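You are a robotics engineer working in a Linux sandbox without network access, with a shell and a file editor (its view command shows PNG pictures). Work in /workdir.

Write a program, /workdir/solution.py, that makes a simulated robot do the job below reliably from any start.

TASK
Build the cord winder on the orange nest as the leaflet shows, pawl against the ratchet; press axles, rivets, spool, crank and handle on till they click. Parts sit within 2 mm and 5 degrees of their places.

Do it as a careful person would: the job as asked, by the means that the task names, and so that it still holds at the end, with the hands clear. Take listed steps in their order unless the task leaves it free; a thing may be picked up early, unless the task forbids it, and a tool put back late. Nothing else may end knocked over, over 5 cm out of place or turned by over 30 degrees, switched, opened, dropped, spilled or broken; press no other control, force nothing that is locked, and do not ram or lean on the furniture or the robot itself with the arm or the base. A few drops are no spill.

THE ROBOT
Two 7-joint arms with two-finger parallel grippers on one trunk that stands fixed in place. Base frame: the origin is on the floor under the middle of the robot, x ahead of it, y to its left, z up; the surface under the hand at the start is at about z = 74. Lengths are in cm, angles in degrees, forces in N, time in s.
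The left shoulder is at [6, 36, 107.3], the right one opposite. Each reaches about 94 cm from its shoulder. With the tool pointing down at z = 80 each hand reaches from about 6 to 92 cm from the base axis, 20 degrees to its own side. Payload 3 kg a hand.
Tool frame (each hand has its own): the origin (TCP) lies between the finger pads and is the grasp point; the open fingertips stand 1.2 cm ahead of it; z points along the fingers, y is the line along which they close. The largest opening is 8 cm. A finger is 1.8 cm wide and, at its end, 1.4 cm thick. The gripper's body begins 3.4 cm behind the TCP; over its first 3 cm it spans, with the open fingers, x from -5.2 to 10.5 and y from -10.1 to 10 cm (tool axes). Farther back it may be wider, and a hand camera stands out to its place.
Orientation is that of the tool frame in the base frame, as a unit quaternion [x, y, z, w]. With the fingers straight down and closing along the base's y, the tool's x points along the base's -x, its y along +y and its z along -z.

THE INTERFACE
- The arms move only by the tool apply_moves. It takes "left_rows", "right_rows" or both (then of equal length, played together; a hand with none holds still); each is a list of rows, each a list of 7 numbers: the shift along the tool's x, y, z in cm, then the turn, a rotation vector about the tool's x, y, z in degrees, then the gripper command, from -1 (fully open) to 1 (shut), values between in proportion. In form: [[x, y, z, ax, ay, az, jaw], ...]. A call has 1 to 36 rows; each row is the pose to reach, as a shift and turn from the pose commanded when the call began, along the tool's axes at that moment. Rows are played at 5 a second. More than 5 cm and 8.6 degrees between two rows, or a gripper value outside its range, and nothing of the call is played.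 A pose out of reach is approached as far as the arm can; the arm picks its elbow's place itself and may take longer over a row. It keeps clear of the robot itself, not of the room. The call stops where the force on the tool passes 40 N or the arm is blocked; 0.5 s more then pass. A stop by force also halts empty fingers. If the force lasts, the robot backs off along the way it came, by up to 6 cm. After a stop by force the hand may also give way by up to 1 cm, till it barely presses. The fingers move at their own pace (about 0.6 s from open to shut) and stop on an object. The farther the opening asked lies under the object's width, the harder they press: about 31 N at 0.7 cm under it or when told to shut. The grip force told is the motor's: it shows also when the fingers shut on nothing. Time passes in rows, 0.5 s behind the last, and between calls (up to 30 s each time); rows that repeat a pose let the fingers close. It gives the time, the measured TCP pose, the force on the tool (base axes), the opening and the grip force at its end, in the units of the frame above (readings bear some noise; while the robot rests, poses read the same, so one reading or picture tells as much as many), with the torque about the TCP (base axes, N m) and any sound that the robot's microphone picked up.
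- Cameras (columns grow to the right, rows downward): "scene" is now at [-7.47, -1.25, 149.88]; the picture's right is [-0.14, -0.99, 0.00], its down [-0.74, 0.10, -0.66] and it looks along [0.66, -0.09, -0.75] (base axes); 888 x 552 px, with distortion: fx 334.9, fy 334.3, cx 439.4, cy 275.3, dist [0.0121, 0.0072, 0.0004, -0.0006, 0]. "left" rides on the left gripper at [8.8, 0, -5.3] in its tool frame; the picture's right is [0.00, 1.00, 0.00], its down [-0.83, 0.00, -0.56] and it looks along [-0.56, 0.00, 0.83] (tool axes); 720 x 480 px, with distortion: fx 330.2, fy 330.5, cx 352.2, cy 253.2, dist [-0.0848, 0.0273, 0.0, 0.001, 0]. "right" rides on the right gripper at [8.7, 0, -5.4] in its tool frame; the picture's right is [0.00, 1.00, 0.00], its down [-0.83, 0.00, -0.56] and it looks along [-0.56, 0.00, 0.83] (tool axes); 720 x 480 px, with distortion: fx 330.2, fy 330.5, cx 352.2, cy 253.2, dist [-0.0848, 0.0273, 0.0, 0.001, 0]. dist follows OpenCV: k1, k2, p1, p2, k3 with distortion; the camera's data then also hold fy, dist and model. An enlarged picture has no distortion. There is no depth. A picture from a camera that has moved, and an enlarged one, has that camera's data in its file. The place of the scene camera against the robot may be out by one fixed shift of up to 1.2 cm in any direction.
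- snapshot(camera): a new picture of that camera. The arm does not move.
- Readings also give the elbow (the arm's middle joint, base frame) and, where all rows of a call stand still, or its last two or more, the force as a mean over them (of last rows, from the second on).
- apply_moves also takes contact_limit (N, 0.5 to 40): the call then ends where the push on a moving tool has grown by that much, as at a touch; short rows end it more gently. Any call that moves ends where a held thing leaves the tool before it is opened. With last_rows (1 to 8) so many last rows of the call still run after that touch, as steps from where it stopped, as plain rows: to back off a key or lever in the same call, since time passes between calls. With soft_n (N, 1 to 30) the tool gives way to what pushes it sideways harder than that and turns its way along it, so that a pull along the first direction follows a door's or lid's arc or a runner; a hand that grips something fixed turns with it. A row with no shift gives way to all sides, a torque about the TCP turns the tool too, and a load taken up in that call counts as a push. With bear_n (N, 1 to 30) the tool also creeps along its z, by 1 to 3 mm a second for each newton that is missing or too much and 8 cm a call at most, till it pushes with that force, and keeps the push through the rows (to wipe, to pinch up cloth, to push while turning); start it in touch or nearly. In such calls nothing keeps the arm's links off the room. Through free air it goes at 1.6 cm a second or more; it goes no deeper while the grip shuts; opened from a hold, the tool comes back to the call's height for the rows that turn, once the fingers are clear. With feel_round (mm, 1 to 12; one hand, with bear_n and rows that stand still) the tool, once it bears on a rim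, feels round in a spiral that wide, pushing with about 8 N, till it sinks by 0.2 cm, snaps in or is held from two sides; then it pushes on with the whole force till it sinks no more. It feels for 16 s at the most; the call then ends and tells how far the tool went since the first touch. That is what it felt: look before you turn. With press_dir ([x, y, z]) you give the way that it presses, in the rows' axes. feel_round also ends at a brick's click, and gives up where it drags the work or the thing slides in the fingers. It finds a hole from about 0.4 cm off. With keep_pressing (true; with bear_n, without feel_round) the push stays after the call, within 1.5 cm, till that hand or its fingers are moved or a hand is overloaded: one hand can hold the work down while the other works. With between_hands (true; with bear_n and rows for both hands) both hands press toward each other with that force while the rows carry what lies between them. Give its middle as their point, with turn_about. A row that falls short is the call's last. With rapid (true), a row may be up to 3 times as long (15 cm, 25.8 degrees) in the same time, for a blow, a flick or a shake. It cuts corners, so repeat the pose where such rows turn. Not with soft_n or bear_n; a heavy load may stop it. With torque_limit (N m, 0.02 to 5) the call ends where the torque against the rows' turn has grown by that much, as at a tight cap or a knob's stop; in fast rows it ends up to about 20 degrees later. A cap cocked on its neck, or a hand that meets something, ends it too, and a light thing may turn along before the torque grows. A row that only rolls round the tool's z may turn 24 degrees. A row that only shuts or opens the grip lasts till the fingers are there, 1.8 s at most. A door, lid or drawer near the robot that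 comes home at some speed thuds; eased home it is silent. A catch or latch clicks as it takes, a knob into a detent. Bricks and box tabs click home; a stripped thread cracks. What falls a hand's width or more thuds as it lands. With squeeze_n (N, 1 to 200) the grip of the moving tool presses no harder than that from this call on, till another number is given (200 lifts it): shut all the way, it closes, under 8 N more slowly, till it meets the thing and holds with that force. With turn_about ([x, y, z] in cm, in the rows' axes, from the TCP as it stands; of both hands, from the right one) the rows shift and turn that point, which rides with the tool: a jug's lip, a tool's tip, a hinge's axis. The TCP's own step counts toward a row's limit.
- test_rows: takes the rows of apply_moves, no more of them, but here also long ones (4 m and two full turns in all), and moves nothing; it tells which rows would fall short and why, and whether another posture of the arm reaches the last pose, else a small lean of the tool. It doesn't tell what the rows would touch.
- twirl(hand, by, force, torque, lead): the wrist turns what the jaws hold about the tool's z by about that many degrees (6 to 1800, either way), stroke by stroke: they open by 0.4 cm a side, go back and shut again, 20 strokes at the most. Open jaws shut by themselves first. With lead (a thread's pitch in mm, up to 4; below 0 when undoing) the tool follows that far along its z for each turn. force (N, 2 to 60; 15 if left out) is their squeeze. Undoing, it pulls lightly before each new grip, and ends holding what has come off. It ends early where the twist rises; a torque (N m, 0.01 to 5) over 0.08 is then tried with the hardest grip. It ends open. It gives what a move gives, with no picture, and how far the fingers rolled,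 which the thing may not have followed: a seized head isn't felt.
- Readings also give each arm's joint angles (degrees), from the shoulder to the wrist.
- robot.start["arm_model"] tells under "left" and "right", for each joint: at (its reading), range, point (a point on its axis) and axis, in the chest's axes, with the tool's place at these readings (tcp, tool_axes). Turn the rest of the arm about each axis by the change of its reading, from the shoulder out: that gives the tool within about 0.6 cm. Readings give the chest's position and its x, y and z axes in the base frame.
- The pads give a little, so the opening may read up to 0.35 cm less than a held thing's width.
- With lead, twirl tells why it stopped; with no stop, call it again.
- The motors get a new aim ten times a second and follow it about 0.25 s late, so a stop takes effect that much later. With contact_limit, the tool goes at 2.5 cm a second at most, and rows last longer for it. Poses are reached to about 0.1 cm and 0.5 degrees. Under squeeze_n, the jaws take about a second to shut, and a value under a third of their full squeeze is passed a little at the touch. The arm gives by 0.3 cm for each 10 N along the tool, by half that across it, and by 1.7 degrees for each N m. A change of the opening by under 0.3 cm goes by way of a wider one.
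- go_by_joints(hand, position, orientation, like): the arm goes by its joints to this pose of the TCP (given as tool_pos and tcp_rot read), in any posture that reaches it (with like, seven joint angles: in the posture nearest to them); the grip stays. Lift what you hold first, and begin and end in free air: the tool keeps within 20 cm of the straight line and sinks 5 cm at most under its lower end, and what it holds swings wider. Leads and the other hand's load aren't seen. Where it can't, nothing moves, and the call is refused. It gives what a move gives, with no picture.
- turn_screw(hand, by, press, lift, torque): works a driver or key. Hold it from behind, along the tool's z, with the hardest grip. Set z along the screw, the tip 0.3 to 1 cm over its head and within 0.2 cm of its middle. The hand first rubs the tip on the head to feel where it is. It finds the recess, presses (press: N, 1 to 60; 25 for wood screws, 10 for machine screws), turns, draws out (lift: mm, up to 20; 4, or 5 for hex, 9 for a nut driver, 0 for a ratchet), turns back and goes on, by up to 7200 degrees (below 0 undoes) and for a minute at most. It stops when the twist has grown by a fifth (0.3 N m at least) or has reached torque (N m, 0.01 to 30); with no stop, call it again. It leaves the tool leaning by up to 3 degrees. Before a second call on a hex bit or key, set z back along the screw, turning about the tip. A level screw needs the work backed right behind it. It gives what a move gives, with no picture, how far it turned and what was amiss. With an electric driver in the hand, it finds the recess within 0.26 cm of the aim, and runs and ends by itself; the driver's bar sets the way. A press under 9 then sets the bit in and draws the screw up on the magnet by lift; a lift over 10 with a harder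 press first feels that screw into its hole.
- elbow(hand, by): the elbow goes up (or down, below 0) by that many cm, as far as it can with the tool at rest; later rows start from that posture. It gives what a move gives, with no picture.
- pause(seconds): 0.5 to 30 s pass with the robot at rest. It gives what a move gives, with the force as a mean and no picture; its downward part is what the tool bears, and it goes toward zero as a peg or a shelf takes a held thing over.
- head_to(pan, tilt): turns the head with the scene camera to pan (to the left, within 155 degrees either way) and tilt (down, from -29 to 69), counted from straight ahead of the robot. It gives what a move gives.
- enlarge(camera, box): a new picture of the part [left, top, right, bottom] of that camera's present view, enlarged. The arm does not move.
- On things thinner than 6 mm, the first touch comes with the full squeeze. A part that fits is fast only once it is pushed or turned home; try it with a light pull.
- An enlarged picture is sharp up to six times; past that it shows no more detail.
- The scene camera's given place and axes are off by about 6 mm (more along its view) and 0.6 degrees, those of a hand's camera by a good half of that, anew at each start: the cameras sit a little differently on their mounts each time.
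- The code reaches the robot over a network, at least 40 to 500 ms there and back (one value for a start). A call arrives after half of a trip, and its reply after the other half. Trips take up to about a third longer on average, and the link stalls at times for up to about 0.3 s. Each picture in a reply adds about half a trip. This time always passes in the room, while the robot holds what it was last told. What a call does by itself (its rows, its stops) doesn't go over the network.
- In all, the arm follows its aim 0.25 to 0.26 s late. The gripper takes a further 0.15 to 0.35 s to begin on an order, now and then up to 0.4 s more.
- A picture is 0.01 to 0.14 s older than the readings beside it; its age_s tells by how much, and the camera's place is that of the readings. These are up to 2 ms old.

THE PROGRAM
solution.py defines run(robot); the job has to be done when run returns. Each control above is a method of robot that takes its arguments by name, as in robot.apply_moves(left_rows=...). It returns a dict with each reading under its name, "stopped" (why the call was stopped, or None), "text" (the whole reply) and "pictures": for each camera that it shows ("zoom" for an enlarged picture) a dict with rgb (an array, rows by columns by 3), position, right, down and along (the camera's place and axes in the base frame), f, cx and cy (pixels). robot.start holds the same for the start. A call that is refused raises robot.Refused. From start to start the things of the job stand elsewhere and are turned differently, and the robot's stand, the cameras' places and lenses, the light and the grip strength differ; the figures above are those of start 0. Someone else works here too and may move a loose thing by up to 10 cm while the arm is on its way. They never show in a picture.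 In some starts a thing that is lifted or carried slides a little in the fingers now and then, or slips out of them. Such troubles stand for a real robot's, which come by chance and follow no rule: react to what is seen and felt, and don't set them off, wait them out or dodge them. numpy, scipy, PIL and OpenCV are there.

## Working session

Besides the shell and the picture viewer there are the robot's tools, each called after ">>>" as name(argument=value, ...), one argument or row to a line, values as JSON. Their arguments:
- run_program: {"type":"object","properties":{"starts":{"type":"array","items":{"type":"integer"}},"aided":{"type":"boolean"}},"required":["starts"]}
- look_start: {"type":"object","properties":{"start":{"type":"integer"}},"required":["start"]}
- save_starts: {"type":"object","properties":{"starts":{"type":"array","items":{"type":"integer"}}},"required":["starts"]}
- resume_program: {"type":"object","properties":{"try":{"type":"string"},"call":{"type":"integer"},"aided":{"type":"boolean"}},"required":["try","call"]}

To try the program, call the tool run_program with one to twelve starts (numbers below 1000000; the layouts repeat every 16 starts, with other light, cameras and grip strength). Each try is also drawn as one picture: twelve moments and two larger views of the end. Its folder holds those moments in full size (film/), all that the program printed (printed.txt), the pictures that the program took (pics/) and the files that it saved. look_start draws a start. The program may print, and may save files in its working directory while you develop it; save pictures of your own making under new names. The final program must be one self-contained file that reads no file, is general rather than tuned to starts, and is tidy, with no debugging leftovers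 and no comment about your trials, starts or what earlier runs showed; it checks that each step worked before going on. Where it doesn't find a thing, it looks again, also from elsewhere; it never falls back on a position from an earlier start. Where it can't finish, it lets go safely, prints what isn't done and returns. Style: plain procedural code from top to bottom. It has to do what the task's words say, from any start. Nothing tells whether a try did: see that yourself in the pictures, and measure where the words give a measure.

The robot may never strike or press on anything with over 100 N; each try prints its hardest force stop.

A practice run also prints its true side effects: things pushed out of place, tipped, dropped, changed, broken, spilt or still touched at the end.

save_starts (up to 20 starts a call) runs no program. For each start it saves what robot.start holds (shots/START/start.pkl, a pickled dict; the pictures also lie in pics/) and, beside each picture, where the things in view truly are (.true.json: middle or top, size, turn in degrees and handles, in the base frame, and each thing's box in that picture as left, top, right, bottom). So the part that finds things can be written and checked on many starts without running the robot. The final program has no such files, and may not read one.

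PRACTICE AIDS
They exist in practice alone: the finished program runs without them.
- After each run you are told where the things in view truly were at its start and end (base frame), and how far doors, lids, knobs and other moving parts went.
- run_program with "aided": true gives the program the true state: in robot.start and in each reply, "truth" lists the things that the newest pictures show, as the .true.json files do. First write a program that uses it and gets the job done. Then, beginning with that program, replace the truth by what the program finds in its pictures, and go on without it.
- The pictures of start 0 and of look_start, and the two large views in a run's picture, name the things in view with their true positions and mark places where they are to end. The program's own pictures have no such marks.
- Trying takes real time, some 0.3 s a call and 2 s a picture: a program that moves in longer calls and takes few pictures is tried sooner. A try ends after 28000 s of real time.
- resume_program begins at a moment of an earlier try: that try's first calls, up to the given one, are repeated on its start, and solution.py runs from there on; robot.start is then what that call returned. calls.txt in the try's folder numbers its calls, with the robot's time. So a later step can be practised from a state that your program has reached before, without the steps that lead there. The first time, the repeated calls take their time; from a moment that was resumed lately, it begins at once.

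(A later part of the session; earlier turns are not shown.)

```bash
cd /workdir && ls -la . src
```

```text
.:
total 160
drwxr-xr-x  8 agent agent  4096 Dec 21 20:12 .
drwxr-xr-x 22 root  root   4096 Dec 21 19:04 ..
drwxr-xr-x  2 agent agent  4096 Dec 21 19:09 __pycache__
-rw-r--r--  1 agent agent   604 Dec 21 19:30 build.py
-rw-r--r--  1 agent agent  2850 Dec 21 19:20 cal_test.py
-rw-r--r--  1 agent agent  1236 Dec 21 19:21 cal_test2.py
-rw-r--r--  1 agent agent  1016 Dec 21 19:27 cal_test3.py
-rw-r--r--  1 agent agent 47717 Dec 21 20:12 core.py
-rw-r--r--  1 agent agent  1548 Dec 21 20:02 dbg.py
-rw-r--r--  1 agent agent  2766 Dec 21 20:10 dev.py
-rw-r--r--  1 agent agent  1696 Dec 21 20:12 ev_survey.py
-rw-r--r--  1 agent agent  2009 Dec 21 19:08 lib0.py
-rw-r--r--  1 agent agent  2550 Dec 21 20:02 m.py
-rw-r--r--  1 agent agent   632 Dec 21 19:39 m_survey.py
-rw-r--r--  1 agent agent   545 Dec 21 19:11 mont.py
drwxr-xr-x  2 agent agent  4096 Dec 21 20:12 pics
drwxr-xr-x 31 agent agent  4096 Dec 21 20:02 runs
drwxr-xr-x 18 agent agent  4096 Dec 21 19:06 shots
-rw-r--r--  1 agent agent   458 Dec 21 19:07 show_truth.py
-rw-r--r--  1 agent agent 22106 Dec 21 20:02 solution.py
drwxr-xr-x  2 agent agent  4096 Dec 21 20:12 src
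drwxr-xr-x  3 agent agent  4096 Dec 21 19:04 start0
-rw-r--r--  1 agent agent   709 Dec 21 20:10 t.py

src:
total 68
drwxr-xr-x 2 agent agent  4096 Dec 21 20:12 .
drwxr-xr-x 8 agent agent  4096 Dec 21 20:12 ..
-rw-r--r-- 1 agent agent 13066 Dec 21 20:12 10_base.py
-rw-r--r-- 1 agent agent  6756 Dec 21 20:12 15_shapes.py
-rw-r--r-- 1 agent agent  5098 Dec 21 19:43 20_calib.py
-rw-r--r-- 1 agent agent  8042 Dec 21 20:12 30_see.py
-rw-r--r-- 1 agent agent  8824 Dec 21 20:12 35_fit.py
-rw-r--r-- 1 agent agent  4383 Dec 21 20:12 40_survey.py
```

```bash
cd /workdir && cat src/10_base.py src/15_shapes.py
```

```text
"""Builds the cord winder on the orange nest in the order of the leaflet."""
import cv2
import numpy as np
from scipy import ndimage
from scipy.optimize import least_squares
from scipy.spatial import ConvexHull
from scipy.spatial.transform import Rotation

SIDE = {"left": 1, "right": -1}
OTHER = {"left": "right", "right": "left"}
PLATE = 1.2
TIP = 1.2
SCREWS = np.array([[x, y, 0.07] for x in (-9.2, 9.2) for y in (-4.0, 4.0)])

W = {}


class Trouble(Exception):
    """A step that did not work."""


# ---------------------------------------------------------------- frames

def unit(v):
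    return np.asarray(v, float) / np.linalg.norm(v)


def turn(vector):
    """The 4 x 4 frame of a rotation vector in degrees."""
    T = np.eye(4)
    T[:3, :3] = cv2.Rodrigues(np.radians(np.asarray(vector, float)))[0]
    return T


def shift(*vector):
    T = np.eye(4)
    T[:3, 3] = np.ravel(vector)
    return T


def spin(degrees):
    return turn([0, 0, degrees])


def inverse(T):
    out = np.eye(4)
    out[:3, :3] = T[:3, :3].T
    out[:3, 3] = -T[:3, :3].T @ T[:3, 3]
    return out


def apply(T, points):
    return np.asarray(points, float) @ T[:3, :3].T + T[:3, 3]


def rotation_of(T):
    return Rotation.from_matrix(T[:3, :3]).as_rotvec(degrees=True)


def angle_between(a, b):
    return np.degrees(np.arccos(np.clip(unit(a) @ unit(b), -1, 1)))


def swing(a, b):
    """The shortest turn that takes direction a to direction b."""
    axis = np.cross(a, b)
    if np.linalg.norm(axis) < 1e-9:
        axis = np.cross(a, [0.6, 0.8, 0.01])
    return turn(unit(axis) * angle_between(a, b))


def heading(T):
    return np.degrees(np.arctan2(T[1, 0], T[0, 0]))


def wrap(angle, period=360.0):
    return (angle + period / 2) % period - period / 2


def blend(A, B, share):
    """The frame that lies that share of the way from A to B."""
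    T = A @ turn(rotation_of(inverse(A) @ B) * share)
    T[:3, 3] = A[:3, 3] + (B[:3, 3] - A[:3, 3]) * share
    return T


UP = np.array([0.0, 0.0, 1.0])
DOWN = turn([0, 180, 0])
LENS = shift(8.67, 0, -5.3) @ turn([0, -34.2, 0]) @ spin(90)


# ---------------------------------------------------------------- moving

def tool_frame(position, yaw=0.0, pitch=0.0):
    """The tool pointing down, pitched away from its camera's side and then turned."""
    return shift(position) @ spin(yaw) @ turn([0, -pitch, 0]) @ DOWN


def tool(hand):
    """The measured pose of a tool."""
    T = shift(W["reply"][hand + "_tool_pos"])
    T[:3, :3] = Rotation.from_quat(W["reply"][hand + "_tcp_rot"]).as_matrix()
    return T


def arm_frames(hand, joints):
    """The tool's pose at some joint angles, and how each joint moves it."""
    model = W["arm"][hand]
    T, lines = shift(W["chest"]), []
    for angle, at, point, axis in zip(joints, model["at"], model["point"], model["axis"]):
        lines.append((apply(T, point), T[:3, :3] @ axis))
        step = turn(unit(axis) * (angle - at))
        step[:3, 3] = point - step[:3, :3] @ point
        T = T @ step
    end = shift(model["tcp"])
    end[:3, :3] = np.transpose(model["tool_axes"])
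    T = T @ end
    points, axes = np.array(lines).transpose(1, 0, 2)
    return T, np.c_[np.radians(np.cross(axes, T[:3, 3] - points)), axes * 0.3].T


def posture(hand, T, margin=8.0):
    """Joint angles with the elbow up that reach a tool pose, or None."""
    away = T[:3, 3] - 20.7 * T[:3, 2] - W["shoulder"][hand]
    azimuth = np.degrees(np.arctan2(away[1], away[0]))
    roll = -45 + wrap(SIDE[hand] * (heading(swing(T[:3, 2], -UP) @ T @ DOWN) - azimuth) + 45)
    liked = np.array([-SIDE[hand] * azimuth, 20, 0, 105, 0, 55, roll])
    weights = 1 / np.array([1, 0.1, 2, 0.1, 0.6, 0.1, 0.1])
    joints = liked.copy()
    for count in range(40):
        here, slopes = arm_frames(hand, joints)
        miss = np.r_[T[:3, 3] - here[:3, 3], rotation_of(T @ inverse(here)) * 0.3]
        if count > 5 and np.linalg.norm(miss) < 0.02:
            low, high = np.transpose(W["arm"][hand]["range"])
            joints[6] = -45 + wrap(joints[6] + 45)
            return joints if (joints > low + margin).all() and (joints < high - margin).all() else None
        pull = (liked - joints) * 0.5 * (count < 8)
        solve = (slopes * weights).T @ np.linalg.inv((slopes * weights) @ slopes.T + 1e-4 * np.eye(6))
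        step = pull + solve @ (miss - slopes @ pull)
        joints += step * min(1, 25 / np.abs(step).max())
    return None


def reach_left(hand, T):
    """How much reach an arm has left at a tool pose, in cm."""
    flange = T[:3, 3] - 20.7 * T[:3, 2] - W["shoulder"][hand]
    across = flange - T[:3, 2] * (flange @ T[:3, 2])
    return 71.9 - np.linalg.norm(flange - 8.8 * unit(across))


def reachable(hand, T, spare=0.6):
    return reach_left(hand, T) > spare and posture(hand, T) is not None


def play(hand, poses, jaws=None, **options):
    """Plays tool poses as rows and keeps track of the commanded pose."""
    if jaws is None:
        jaws = [W["opening"][hand]] * len(poses)
    for first in range(0, len(poses), 36):
        rows = []
        for T, opening in zip(poses[first:first + 36], jaws[first:first + 36]):
            step = inverse(W["aim"][hand]) @ T
            rows.append([float(v) for v in (*step[:3, 3], *rotation_of(step), np.clip(1 - opening / 4, -1, 1))])
        reply = W["reply"] = W["robot"].apply_moves(**{hand + "_rows": rows}, **options)
        W["aim"][hand], W["opening"][hand] = T, opening
        miss = inverse(T) @ tool(hand)
        log("play", hand, len(rows), options, np.round(tool(hand)[:3, 3], 2), "miss", np.round(tool(hand)[:3, 3] - T[:3, 3], 2), "F", reply[hand + "_force"], "w", reply[hand + "_grip_width"], reply["stopped"] or "", extra(reply))  #DBG
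        astray = np.linalg.norm(miss[:3, 3]) > 0.9 or np.linalg.norm(rotation_of(miss)) > 1.2
        if reply["stopped"] or astray or "bear_n" in options or "soft_n" in options:
            W["aim"][hand] = tool(hand)
        if reply["stopped"]:
            break
    return reply


def line(A, B, step):
    """Poses from A to B in a straight line."""
    count = np.ceil(max(np.linalg.norm(B[:3, 3] - A[:3, 3]) / step, np.linalg.norm(rotation_of(inverse(A) @ B)) / 8, 1))
    return [blend(A, B, share) for share in np.arange(1, count + 1) / count]


def move(hand, *stations, step=4.5, rest=0, **options):
    """Moves a tool through the given poses in straight lines."""
    poses = [W["aim"][hand]]
    for T in stations:
        poses += line(poses[-1], T, step)
    return play(hand, poses[1:] + [poses[-1]] * rest, **options)


def travel(hand, T, depth=0):
    """Takes a tool through free air by the joints, which also puts the elbow back on top."""
    start, end = np.array(W["reply"][hand + "_joint angles"]), posture(hand, T, 3)
    if end is None:
        raise Trouble("a pose is out of reach")
    here, middle = tool(hand), arm_frames(hand, (start + end) / 2)[0]
    between = (here[:3, 3] + T[:3, 3]) / 2
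    strays = middle[2, 3] < min(here[2, 3], T[2, 3]) - 1 or np.linalg.norm(middle[:3, 3] - between) > 6
    middle[:3, 3] = between
    can_halve = depth < 3 and posture(hand, middle, 3) is not None
    if not (strays and can_halve and depth < 2):
        try:
            W["reply"] = W["robot"].go_by_joints(hand=hand, position=T[:3, 3].tolist(), like=end.tolist(),
                                                 orientation=Rotation.from_matrix(T[:3, :3]).as_quat().tolist())
            log("travel", hand, np.round(tool(hand)[:3, 3], 2), "miss", np.round(tool(hand)[:3, 3] - T[:3, 3], 2), W["reply"][hand + "_joint angles"], W["reply"]["stopped"] or "", extra(W["reply"]))  #DBG
            W["aim"][hand] = tool(hand) if W["reply"]["stopped"] else T
            if W["reply"]["stopped"]:
                raise Trouble("the arm was stopped on its way")
            return
        except W["robot"].Refused:
            log("REFUSED", hand, np.round(start), np.round(end), np.round(T[:3, 3], 1), depth)  #DBG
            if not can_halve:
                raise Trouble("the arm finds no way to a pose")
    travel(hand, middle, depth + 1)
    travel(hand, T, depth + 1)


def wait(seconds=0.5):
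    W["reply"] = W["robot"].pause(seconds=seconds)


def park(hand):
    """Takes a hand out of the way, to its own side."""
    home = tool_frame([44, 38 * SIDE[hand], W["table"] + 30])
    if np.linalg.norm(W["aim"][hand][:3, 3] - home[:3, 3]) > 2:
        travel(hand, home)


# ---------------------------------------------------------------- cameras

def project(view, points):
    local = apply(inverse(view["T"]), points)
    return local[..., :2] / np.maximum(local[..., 2:], 0.1) * view["f"] + view["centre"]


def rays(view, pixels):
    flat = (np.asarray(pixels, float) - view["centre"]) / view["f"]
    return np.concatenate([flat, np.ones_like(flat[..., :1])], -1) @ view["T"][:3, :3].T


def on_plane(view, pixels, z):
    ray = rays(view, pixels)
    return view["T"][:3, 3] + ray * (z - view["T"][2, 3]) / ray[..., 2:]


def sample(image, pixels, border=cv2.BORDER_REPLICATE):
    """The image at the given pixels, for an array of pixels of any shape."""
    pixels = np.asarray(pixels, np.float32)
    flat = pixels.reshape(-1, 2)
    padded = np.zeros((len(flat) // 1024 + 1) * 1024 * 2, np.float32)
    padded[:flat.size] = flat.ravel()
    out = cv2.remap(image, padded.reshape(-1, 1024, 2), None, cv2.INTER_LINEAR, borderMode=border)
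    return out.reshape(-1, *image.shape[2:])[:len(flat)].reshape(*pixels.shape[:-1], *image.shape[2:])


def in_picture(view, pixels, margin=0):
    height, width = view["rgb"].shape[:2]
    return ((pixels >= margin) & (pixels <= np.array([width - 1, height - 1]) - margin)).all(-1)


def correct(view):
    """Puts the calibration of its camera into a picture's pose."""
    camera = W["camera"][view["camera"]]
    given = shift(camera["shift"]) @ view["given"]
    view["tool"] = given @ inverse(camera["lens"])
    view["T"] = given @ camera["error"]
    return view


def shoot(camera, point=None, radius=None):
    """An undistorted picture of the whole view, or of the surroundings of a point."""
    picture = W["camera"][camera]
    height, width = picture["size"]
    box = [0, 0, width, height]
    if point is not None:
        lens = tool(camera) @ W["camera"][camera]["lens"] @ W["camera"][camera]["error"]
        local = apply(inverse(lens), point)
        flat = local[:2] / local[2]
        middle = flat * (1 + picture["bend"] * (flat @ flat)) * picture["f"] + picture["centre"]
        half = np.clip(radius * picture["f"] * np.linalg.norm(local) / local[2] ** 2, height / 12, height / 2)
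        half = half * np.array([width / height, 1])
        middle = np.clip(middle, half, [width, height] - half)
        box = [int(round(v)) for v in (*(middle - half), *(middle + half))]
    zoom = W["robot"].enlarge(camera=camera, box=box)["pictures"]["zoom"]
    given = shift(zoom["position"])
    given[:3, :3] = Rotation.from_matrix(np.c_[zoom["right"], zoom["down"], zoom["along"]]).as_matrix()
    view = {"camera": camera, "given": given, "rgb": zoom["rgb"], "f": zoom["f"],
            "centre": np.array([zoom["cx"], zoom["cy"]])}
    if camera in SIDE:
        view["tcp"] = tool(camera)[:3, 3]
        view["hands"] = [(tool(hand), W["reply"][hand + "_grip_width"]) for hand in (camera, OTHER[camera])]
    keep(view)  #DBG
    return correct(view)


def viewpoint(point, distance, yaw, pitch=0.0, off_axis=0.0):
    """The tool pose whose camera sees a point from that distance, so many degrees over the picture's middle."""
    T = tool_frame([0, 0, 0], yaw, pitch)
    seen = distance * np.array([0, -np.sin(np.radians(off_axis)), np.cos(np.radians(off_axis))])
    return shift(point - apply(T @ LENS, seen)) @ T


def look(hand, T, point=None, radius=None):
    """Takes a picture from a tool pose."""
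    travel(hand, T)
    wait()
    return shoot(hand, point, radius)


def top_view(view, frame, half, cell):
    """The picture as it falls on the x-y plane of a frame, rows along y and columns along x."""
    xs, ys = (np.arange(-h, h + cell / 2, cell) for h in half)
    points = np.stack([*np.meshgrid(xs, ys), np.zeros((len(ys), len(xs)))], -1)
    pixels = project(view, apply(frame, points))
    return sample(view["rgb"], pixels), in_picture(view, pixels), points


def begin(robot):
    W.clear()
    W.update(robot=robot, reply=robot.start, table=74.0, parts=[])
    W.update(chest=np.array(robot.start["chest position"]), arm=robot.start["arm_model"])
    W["shoulder"] = {hand: W["chest"] + W["arm"][hand]["point"][0] for hand in SIDE}
    W["aim"] = {hand: tool(hand) for hand in SIDE}
    W["opening"] = {hand: 8.0 for hand in SIDE}
    W["camera"] = {name: {"shift": np.zeros(3), "lens": LENS, "error": np.eye(4), "size": picture["rgb"].shape[:2],
                          "f": picture["f"], "centre": [picture["cx"], picture["cy"]], "bend": picture["dist"][0],
                          "white": np.ones(3)}
                   for name, picture in robot.start["pictures"].items()}
    W["robot"] = Counted(robot)  #DBG


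# ---------------------------------------------------------------- shapes, as lists of convex pieces

def lathe(*profile, at=(0, 0), sides=32):
    """A convex round piece from (radius, height) pairs."""
    angles = np.arange(sides) * 2 * np.pi / sides
    return np.vstack([np.c_[at[0] + r * np.cos(angles), at[1] + r * np.sin(angles), np.full(sides, z)]
                      for r, z in profile])


def rod(radius, low, high, at=(0, 0), sides=32):
    return lathe((radius, low), (radius, high), at=at, sides=sides)


def prism(corners, low, high):
    return np.array([[x, y, z] for z in (low, high) for x, y in corners], float)


def block(xs, ys, zs):
    return np.array([[x, y, z] for x in xs for y in ys for z in zs], float)


def teeth(count, phase, tooth):
    return [apply(spin(phase + 360 * k / count), tooth) for k in range(count)]


def cog(pitch_radius, low, high):
    flank = [(-0.2, 0.11), (0, 0.1), (0.13, 0.04)]
    return np.vstack([prism([(pitch_radius + r, side * w) for r, w in flank for side in (-1, 1)], low + 0.1, high - 0.1),
                      prism([(pitch_radius - 0.2, 0), (pitch_radius + 0.11, 0)], low, high)])


def shell(high):
    """The outline of the case and of its cover."""
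    return np.vstack([rod(r, 0, high, (side * (8 - r), end * (2.9 - r)), 16)
                      for side, r in ((-1, 1.1), (1, 0.3)) for end in (-1, 1)])


def skin(pieces, spacing):
    """Points spread over the faces of convex pieces."""
    points = []
    for piece in pieces:
        for a, b, c in piece[ConvexHull(piece).simplices]:
            count = int(np.ceil(max(map(np.linalg.norm, (b - a, c - a, c - b))) / spacing * 1.3))
            i, j = np.tril_indices(count + 1)
            points.append(a + np.outer(i - j, b - a) / count + np.outer(j, c - a) / count)
    points = np.vstack(points)
    return points[np.unique(np.floor(points / spacing * 1.5), axis=0, return_index=True)[1]]


BOSSES = [(-4.4, 0), (-1.23, 0), (1.78, 0), (4.55, -0.85)]
POSTS = [(-6.95, 1.9), (6.95, 1.9), (-6.95, -1.9), (6.95, -1.9)]
HOLES = [(at, 0.75 - 0.4 * (k % 2)) for k, at in enumerate(BOSSES)] + [(at, 0.27) for at in POSTS]
CRANK_PIN = (0, -2.9)
SHAFT = lathe((0.7, 0.6), (0.7, 3.6), (0.62, 3.7))
SHAPE = {
    "case": [shell(0.95), rod(0.17, 0.2, 1.75, (4.65, 1.15), 8)] + [rod(0.5, 0.2, 3.4, at) for at in POSTS],
    "cover": [shell(2.7)],
    "axle": [lathe((0.21, 0), (0.3, 0.12), (0.3, 3.22), (0.18, 3.4), sides=16), rod(0.55, 0.7, 0.85)],
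    "rivet": [lathe((0.14, 0), (0.22, 0.1), (0.22, 1.0), sides=16), lathe((0.64, 1.0), (0.64, 1.75), (0.48, 1.9))],
    "blue": [lathe((2.2, 0), (2.3, 0.1), (2.3, 0.5), (2.2, 0.6)), SHAFT],
    "yellow": [rod(1.7, 0, 0.6), rod(1.13, 0.6, 1.28), SHAFT],
    "green": [rod(0.98, 0.03, 0.7), lathe((1.9, 0.7), (2.0, 0.8), (2.0, 1.2), (1.9, 1.3))],
    "pawl": [rod(0.65, 0, 1.3), np.vstack([rod(0.46, 0.03, 0.56), rod(0.22, 0.03, 0.56, (-0.93, 2.07), 12)]),
             prism([(-1.43, 1.68), (-1.43, 1.73), (-1.1, 2.0), (-1.0, 1.7)], 0.03, 0.56)],
    "spacer": [rod(0.6, 0, 0.8)],
    "crank": [rod(1.08, 0, 1.6), np.vstack([rod(1.08, 1.1, 1.6), rod(0.68, 1.1, 1.6, CRANK_PIN)]),
              lathe((0.28, 1.6), (0.28, 2.62), (0.18, 2.75), at=CRANK_PIN, sides=16)],
    "spool": [rod(2.2, 0, 0.25), rod(2.07, 0.25, 2.25), rod(2.2, 2.25, 2.5)],
    "handle": [lathe((0.9, 0), (0.9, 2.2), (0.68, 2.5))],
}
TOOTHED = {
    "blue": [rod(2.06, 0, 0.6), SHAFT] + teeth(30, 0, cog(2.25, 0, 0.6)),
    "green": [rod(1.76, 0.7, 1.3), SHAPE["green"][0]] + teeth(26, 0, cog(1.95, 0.7, 1.3)),
    "yellow": [rod(1.45, 0, 0.6), *SHAPE["yellow"][1:]]
    + teeth(16, 0, prism([(1.8, -0.06), (1.79, 0.0), (1.34, 0.55), (1.4, -0.05)], 0, 0.6)),
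}
PITCH = {"blue": 360 / 30, "green": 360 / 26, "yellow": 360 / 16}
COUNT = {"case": 1, "spool": 1, "blue": 1, "green": 1, "yellow": 1, "handle": 1, "spacer": 2, "cover": 1,
         "crank": 1, "pawl": 1, "rivet": 4, "axle": 4}
COLOUR = {"blue": "blue", "green": "green", "yellow": "yellow", "spacer": "yellow", "handle": "red", "spool": "spool",
          "case": "plain", "axle": "plain", "rivet": "plain", "pawl": "plain", "crank": "plain", "cover": "clear"}
MIDDLE = {kind: np.array(point, float) for kind, point in {
    "case": (0, 0, 0.7), "cover": (0, 0, 1.35), "axle": (0, 0, 1.55), "rivet": (0, 0, 1.3), "blue": (0, 0, 0.9),
    "yellow": (0, 0, 1.15), "green": (0, 0, 0.85), "pawl": (-0.22, 0.45, 0.5), "spacer": (0, 0, 0.4),
    "crank": (0, -0.7, 1.05), "spool": (0, 0, 1.25), "handle": (0, 0, 1.2)}.items()}
SIZE = {kind: np.linalg.norm(np.vstack(SHAPE[kind]) - MIDDLE[kind], axis=1).max() for kind in SHAPE}
SKIN = {kind: skin(SHAPE[kind], 0.15 + 0.012 * SIZE[kind]) for kind in SHAPE}
ROUND = set(SHAPE) - {"case", "cover", "pawl", "crank"}

# The bench's fixture, in the frame of the nest.
NEST = block((-10, 10), (-4.8, 4.8), (-PLATE, 0))
TRAYS = [block(xs, (-6, 11), (-PLATE, 0)) for xs in ((-31.5, -13.5), (13.5, 31.5))]
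OTHER_KIT = [block((-70, -36), (-7, 13), (-PLATE, 0)), block((-70, -37.6), (-5, 12), (0, 2.6))]
PINS = [lathe((0.4, 0), (0.4, 0.35), (0.1, 0.85), at=at, sides=12)
        for at in ((-8, 3), (-8, -3), (6, 3.35), (6, -3.35), (8.45, 0))] \
    + [rod(0.26, 0, 0.42, (-28.8 + 4.2 * k, 2.5), 12) for k in range(4)] \
    + [rod(0.26, 0, 0.8, at, 12) for at in ((16.8, 6.6), (18.1, -2), (26.6, -2))] \
    + [rod(0.62, 0, 0.7, at, 12) for at in ((22.5, 7.05), (28.2, 7.8))]
MARKS = [rod(0.33, 0, 0.08, at[:2], 12) for at in SCREWS] \
    + [rod(0.33, 0, 0.08, (side * x, y), 12) for side in (-1, 1) for x in (14.3, 30.7) for y in (-5.2, 10.2)] \
    + [rod(0.36, 0, 0, (-28.8 + 4.2 * k, y), 12) for k in range(4) for y in (-3, 8)]
LEAFLET_LEAN = 27


def gripper_boxes(opening):
    """Boxes round the fingers and the body of a gripper, as (low corner, high corner) in the tool's frame."""
    half = opening / 2
    finger = [(0.55, 0, 1.45, 0.85, TIP), (0.9, 0, 1.45, -0.9, 0.95), (1.05, 0.3, 2.1, -1.7, -0.9),
              (1.05, 0.6, 2.7, -3.4, -1.7)]
    boxes = [((-x, min(side * (half + near), side * (half + far)), low),
              (x, max(side * (half + near), side * (half + far)), high))
             for side in (-1, 1) for x, near, far, low, high in finger]
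    return np.array(boxes + [((-2.2, -10.1, -6.4), (2.2, 10.1, -3.4)), ((-3.3, -10.4, -13), (3.3, 10.4, -6.4)),
                             ((-5.2, -1.7, -8), (0, 1.7, -3.4)), ((5.5, -2.2, -9), (10.5, 2.2, -3.4)),
                             ((0, -1.2, -11), (7, 1.2, -6)), ((-5.5, -8, -26), (5.5, 8, -13))])


def gripper_pieces(opening):
    return [block(*box.T) for box in gripper_boxes(opening)]


def middle_of(part):
    return apply(part["pose"], MIDDLE[part["kind"]])


def tilt_of(pose):
    return angle_between(pose[:3, 2], UP)
```

```bash
cd /workdir && cat src/20_calib.py src/30_see.py
```

```text
# ---------------------------------------------------------------- the nest and the cameras' mounts

def orange(rgb):
    hue, saturation, value = cv2.split(cv2.cvtColor(rgb, cv2.COLOR_RGB2HSV))
    return (hue >= 4) & (hue <= 16) & (saturation > 90) & (value > 70)


def nest_in(view):
    """The rough frame of the nest in a picture, x along it to the right, or None."""
    frame = shift(62, 0, W["table"] + PLATE)
    rgb, seen, points = top_view(view, frame, (32, 45), 0.2)
    mask = cv2.morphologyEx((orange(rgb) & seen).astype(np.uint8), cv2.MORPH_OPEN, np.ones((5, 5)))
    mask = cv2.morphologyEx(mask, cv2.MORPH_CLOSE, np.ones((7, 7)))
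    best = None
    for contour in cv2.findContours(mask, cv2.RETR_EXTERNAL, cv2.CHAIN_APPROX_SIMPLE)[0]:
        middle, size, angle = cv2.minAreaRect(contour)
        if size[0] < size[1]:
            size, angle = size[::-1], angle + 90
        misfit = abs(size[0] * 0.2 - 20) + abs(size[1] * 0.2 - 9.8) + 5 * (1 - cv2.contourArea(contour) * 0.04 / 196)
        if misfit < 5 and (best is None or misfit < best[0]):
            best = misfit, frame @ shift(points[0, 0] + [middle[0] * 0.2, middle[1] * 0.2, 0]) \
                @ spin(wrap(angle + 90, 180) - 90)


def find_nest():
    for hand in SIDE:
        park(hand)
    nest = nest_in(shoot("scene"))
    for hand, y in (("right", -10), ("left", 10), ("right", -30), ("left", 30)):
        if nest is None:
            nest = nest_in(look(hand, tool_frame([52, y, W["table"] + 32])))
            park(hand)
    if nest is None:
        raise Trouble("the orange nest is not to be seen")
    return nest


def screw_in(view, point, reach):
    """The pixel of the middle of the nest's screw near a point, or None."""
    cell = 0.025
    rgb, seen, points = top_view(view, shift(point), (reach + 0.5, reach + 0.5), cell)
    radius = np.hypot(*np.meshgrid(np.arange(-20, 21) * cell, np.arange(-20, 21) * cell))
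    washer = np.clip((0.3 - radius) / 0.04 + 0.5, 0, 1) - 0.8 * np.clip((0.11 - radius) / 0.04 + 0.5, 0, 1)
    match = cv2.matchTemplate(rgb[..., 2].astype(np.float32), washer.astype(np.float32), cv2.TM_CCOEFF_NORMED)
    _, score, _, (x, y) = cv2.minMaxLoc(match[1:-1, 1:-1])
    near = match[y:y + 3, x:x + 3]
    if score < 0.75 or near.max() > score or not seen[y:y + 42, x:x + 42].all():
        return None
    fine = [(a - c) / (2 * (a - 2 * b + c)) * cell for a, b, c in (near[1], near[:, 1])]
    return project(view, point + points[y + 21, x + 21] + [*fine, 0])


def calibrate(nest):
    """Looks at the nest's screws from many sides, and so finds the nest and the cameras' true mounts."""
    views, guesses = [], [nest]
    for hand in SIDE:
        own = []
        for yaw, pitch in ((0, 20), (-50, 8), (0, -12), (50, 0), (100, 12), (160, 25)):
            for lean in (pitch, pitch + 8, pitch - 8, pitch + 16, pitch - 16):
                T = viewpoint(nest[:3, 3], 29, -yaw * SIDE[hand], lean, 6)
                if reachable(hand, T, 2):
                    own.append(look(hand, T, nest[:3, 3], 12))
                    guesses += [guess for guess in [nest_in(own[-1])] if guess is not None]
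                    nest = shift(np.median([guess[:3, 3] for guess in guesses], 0)) \
                        @ spin(np.median([heading(guess) for guess in guesses]))
                    break
        park(hand)
        terms = np.vstack([np.c_[np.eye(3), view["given"][:3, :3]] for view in own] + [np.eye(3, 6) * 0.05])
        gaps = np.r_[np.ravel([view["tcp"] - view["given"][:3, 3] for view in own]), np.zeros(3)]
        found = np.linalg.lstsq(terms, gaps, rcond=None)[0]
        lens = LENS.copy()
        lens[:3, 3] = -LENS[:3, :3] @ found[3:]
        W["camera"][hand].update(shift=found[:3], lens=lens)
        views += own
    return fit_mounts(nest, views)


def fit_mounts(nest, views):
    def take(values):
        for hand, own in zip(SIDE, values[:12].reshape(2, 6)):
            W["camera"][hand]["error"] = shift(own[:3]) @ turn(own[3:])
        return shift(values[12:15]) @ nest @ spin(values[15])

    def misses(values):
        screws = apply(take(values), SCREWS)
        gaps = [(project(correct(view), screws[k]) - pixel) * 30 / view["f"] for view, k, pixel in sightings]
        return np.r_[np.ravel(gaps) / 0.012, values[:12] / 0.5, values[14] / 0.5]

    values = np.zeros(16)
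    for reach, slack in ((2.0, 20), (0.4, 2)):
        screws = apply(take(values), SCREWS)
        sightings = [(view, k, screw_in(correct(view), screws[k], reach)) for view in views for k in range(4)]
        sightings = [sighting for sighting in sightings if sighting[2] is not None]
        if any(sum(view["camera"] == hand for view, _, _ in sightings) < 8 for hand in SIDE):
            raise Trouble("the nest's screws are not to be seen")
        for scale in (slack, 2):
            values = least_squares(misses, values, loss="soft_l1", f_scale=scale).x
        log("calib", len(sightings), "rms mm", np.round(np.sqrt(np.mean(misses(values)[:-13] ** 2)) * 0.12, 3), np.round(values, 3))  #DBG
    return take(values)


# ---------------------------------------------------------------- telling parts from the bench

UNKNOWN, TABLE, TRAY, TRAY_SIDE, ORANGE = range(5)


def ramp(value, middle, width):
    return np.clip((value - middle) / width, -1, 1)


def paint(image, view, pieces, frame, value, grow=0):
    """Fills the outlines of convex pieces in an image."""
    into_camera = inverse(view["T"]) @ frame
    for piece in pieces:
        local = apply(into_camera, piece)
        if local[:, 2].max() > 0.5:
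            pixels = local[:, :2] / np.maximum(local[:, 2:], 0.5) * view["f"] + view["centre"]
            hull = cv2.convexHull(np.round(np.clip(pixels, -3e4, 3e4) * 16).astype(np.int32))
            cv2.fillConvexPoly(image, hull, value, shift=4)
            if grow:
                cv2.polylines(image, [hull], True, value, 2 * grow + 1, shift=4)
    return image


def patch(view, point, radius, size):
    """A picture turned toward a point and cut down to its surroundings."""
    T = view["T"].copy()
    T[:3, :3] = swing(T[:3, 2], point - T[:3, 3])[:3, :3] @ T[:3, :3]
    cell = 2 * radius / size
    out = dict(view, T=T, f=np.linalg.norm(point - T[:3, 3]) / cell, centre=np.full(2, (size - 1) / 2), cell=cell)
    pixels = project(view, T[:3, 3] + rays(out, np.stack(np.meshgrid(np.arange(size), np.arange(size)), -1)))
    out["grain"] = max(1.0, out["f"] / view["f"])
    rgb = view["rgb"] if out["f"] > 0.6 * view["f"] else cv2.GaussianBlur(view["rgb"], (0, 0), 0.4 * view["f"] / out["f"])
    out["rgb"], out["seen"] = sample(rgb, pixels), in_picture(view, pixels)
    return out


def backdrop(view, but=None):
    """What each pixel would show without the loose parts, and which pixels are hidden by known things."""
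    nest, shape = W["nest"], view["rgb"].shape[:2]
    grow = int(round(view.get("grain", 1) + 0.03 / view.get("cell", 0.1)))
    labels = np.zeros(shape, np.uint8)
    front = max(-36, 27.5 - nest[0, 3])
    paint(labels, view, [block((x, x + 10.6), (y, y + (34 - front) / 6), [-PLATE])
                         for x in np.arange(-53, 50, 10.5) for y in np.linspace(front, 34, 7)[:-1]], nest, TABLE)
    paint(labels, view, W.get("leaflet", []) + [block((-70, -44), (22, 40), (-PLATE, 0))], nest, UNKNOWN, grow)
    plates = [(NEST, ORANGE, ORANGE)] + [(tray, TRAY_SIDE, TRAY) for tray in TRAYS]
    for plate, side, top in sorted(plates, key=lambda p: -np.linalg.norm(apply(nest, p[0].mean(0)) - view["T"][:3, 3])):
        paint(labels, view, [plate], nest, TRAY_SIDE if top == TRAY else UNKNOWN, grow)
        inset = plate - np.sign(plate - plate.mean(0)) * np.array([1, 1, 0]) * (0.12 + grow * view.get("cell", 0.1))
        paint(labels, view, [inset[inset[:, 2] == 0] if top == TRAY else inset], nest, top)
    paint(labels, view, PINS + MARKS, nest, UNKNOWN, grow)
    hidden = np.uint8(~view["seen"]) if "seen" in view else np.zeros(shape, np.uint8)
    paint(hidden, view, OTHER_KIT + W.get("leaflet", []), nest, 1, grow)
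    for frame, opening in view["hands"]:
        paint(hidden, view, gripper_pieces(opening)[:8 if frame is view["hands"][0][0] else None], frame, 1, grow)
    for part in W["parts"]:
        if part is not but and part["pose"] is not None:
            paint(labels, view, TOOTHED.get(part["kind"], SHAPE[part["kind"]]), part["pose"], UNKNOWN, grow + 1)
    return labels, hidden > 0


def local_mean(values, weights, view, radius):
    """The weighted mean of the values within about that many cm of each pixel."""
    step = max(1, int(radius / view.get("cell", 0.1) / 4))
    small = [cv2.resize(np.float32(a), None, fx=1 / step, fy=1 / step, interpolation=cv2.INTER_AREA)
             for a in (values * weights, weights)]
    top, bottom = (cv2.GaussianBlur(a, (0, 0), 4) + 0.01 * a.mean() for a in small)
    return cv2.resize(top / (bottom + 1e-9), values.shape[::-1])


def likeness(view, but=None):
    """For each colour of part, how much each pixel speaks for it (1) or against it (-1)."""
    labels, hidden = backdrop(view, but)
    red, green, blue = cv2.split(cv2.GaussianBlur(view["rgb"], (0, 0), 0.6) * np.float32(W["camera"][view["camera"]]["white"]))
    bright = np.maximum(np.maximum(red, green), blue)
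    norm = bright + 10
    teal, warm, lemon = ((green + blue) / 2 - red) / norm, (red - green) / norm, (green - blue) / norm
    maps = {"blue": np.minimum(ramp(0.45 * np.minimum(warm, 0) - lemon, 0.13, 0.05), ramp(bright, 35, 15)),
            "green": np.minimum(ramp(lemon, 0.12, 0.06), ramp(-warm, 0.14, 0.06)),
            "yellow": np.minimum(ramp(lemon - 0.45 * np.maximum(warm, 0), 0.16, 0.08), ramp(warm, -0.1, 0.05)),
            "red": np.minimum(ramp(warm, 0.27, 0.1), ramp(0.2 * warm - lemon, 0.0, 0.04))}
    coloured = np.max(list(maps.values()), 0)
    bare = (labels == TABLE) & ~hidden & (coloured < 0) & (teal > 0.06)
    usual = local_mean(teal, bare, view, 2.5)
    usual = local_mean(teal, bare & (teal > 0.8 * usual), view, 2.0) + 1e-3
    grey = (labels == TRAY) & ~hidden & (coloured < 0)
    shade = local_mean(bright, grey, view, 2.5)
    shade = bright / (local_mean(bright, grey & (abs(bright - shade) < 0.25 * shade), view, 2.0) + 1)
    plain = np.select([labels == TABLE, labels == TRAY, labels == ORANGE],
                      [ramp(-teal / usual, -0.55, 0.25), np.maximum(ramp(-shade, -0.6, 0.15), ramp(shade, 1.3, 0.1)),
                       ramp(-warm, -0.16, 0.08)], np.minimum(ramp(-np.maximum(teal, warm), -0.2, 0.1), 0))
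    ray = rays(view, np.stack(np.meshgrid(*map(np.arange, labels.shape[::-1])), -1))
    slant = np.hypot(ray[..., 0], ray[..., 1]) / abs(ray[..., 2])
    maps["plain"] = np.where((coloured > 0) | ((labels == TRAY) & (slant < 0.25) & (plain < 0)), 0, plain)
    maps["spool"] = np.maximum(maps["red"], maps["plain"])
    wide = local_mean(teal, bare & (teal > 0.95 * local_mean(teal, bare, view, 6)), view, 5) + 1e-3
    maps["clear"] = np.where((labels == TABLE) & (coloured < 0) & (slant > 0.4), ramp(-teal / wide, -0.76, 0.15), 0)
    maps["free"], maps["open"] = 1, (labels != TRAY) & (labels != ORANGE)
    return {name: np.float32(np.where(hidden, 0, value)) for name, value in maps.items()}


def set_white(views):
    """Takes the trays as grey for each hand's camera."""
    for hand in SIDE:
        greys = np.vstack([view["rgb"][(backdrop(view)[0] == TRAY) & (view["rgb"].max(-1) < 250)][::20]
                           for view in views if view["camera"] == hand])
        grey = np.median(greys / (greys.mean(1, keepdims=True) + 1), 0)
        W["camera"][hand]["white"] = grey.mean() / grey


def find_leaflet(views):
    """The leaflet as a sloping board, in the frame of the nest."""
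    frame, votes, counts = W["nest"] @ shift(0, 25, -PLATE), 0, 0
    for view in views:
        rgb, seen, points = top_view(view, frame, (36, 8), 0.2)
        red, green, blue = cv2.split(rgb * np.float32(W["camera"][view["camera"]]["white"]))
        seen &= project(view, apply(frame, points))[..., 1] < 330
        votes, counts = votes + seen * ((green + blue) / 2 - red < 0.1 * (blue + 10)), counts + seen
    evidence = np.where(counts > 0, np.where(votes > 0.9 * counts, 1.0, -1.0), 0)
    x, y = points[0, :, 0], points[:, 0, 1]
    best = (-1e9,)
    for slope in np.arange(-0.2, 0.201, 0.01):
        for foot in np.arange(-5, 4, 0.1):
            behind = y[:, None] - foot - slope * x
            columns = (evidence * ((behind > 0) & (behind < 2))).sum(0) - (evidence * ((behind < 0) & (behind > -1))).sum(0)
            sums = np.convolve(columns, np.ones(210), "valid")
            best = max(best, (sums.max(), slope, foot, x[sums.argmax()] + 21))
    _, slope, foot, middle = best
    board = shift(middle, 25 + foot + slope * middle, -PLATE) @ spin(np.degrees(np.arctan(slope)))
    W["board"] = W["nest"] @ board @ turn([-LEAFLET_LEAN, 0, 0])
    W["leaflet"] = [apply(board @ turn([-LEAFLET_LEAN, 0, 0]), block((x, x + 11), (-0.2, 1), (0, 9))) for x in (-22, -11, 0, 11)] \
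        + [apply(board, block((x, x + 11), (0, 12), [0])) for x in (-22, -11, 0, 11)]
```

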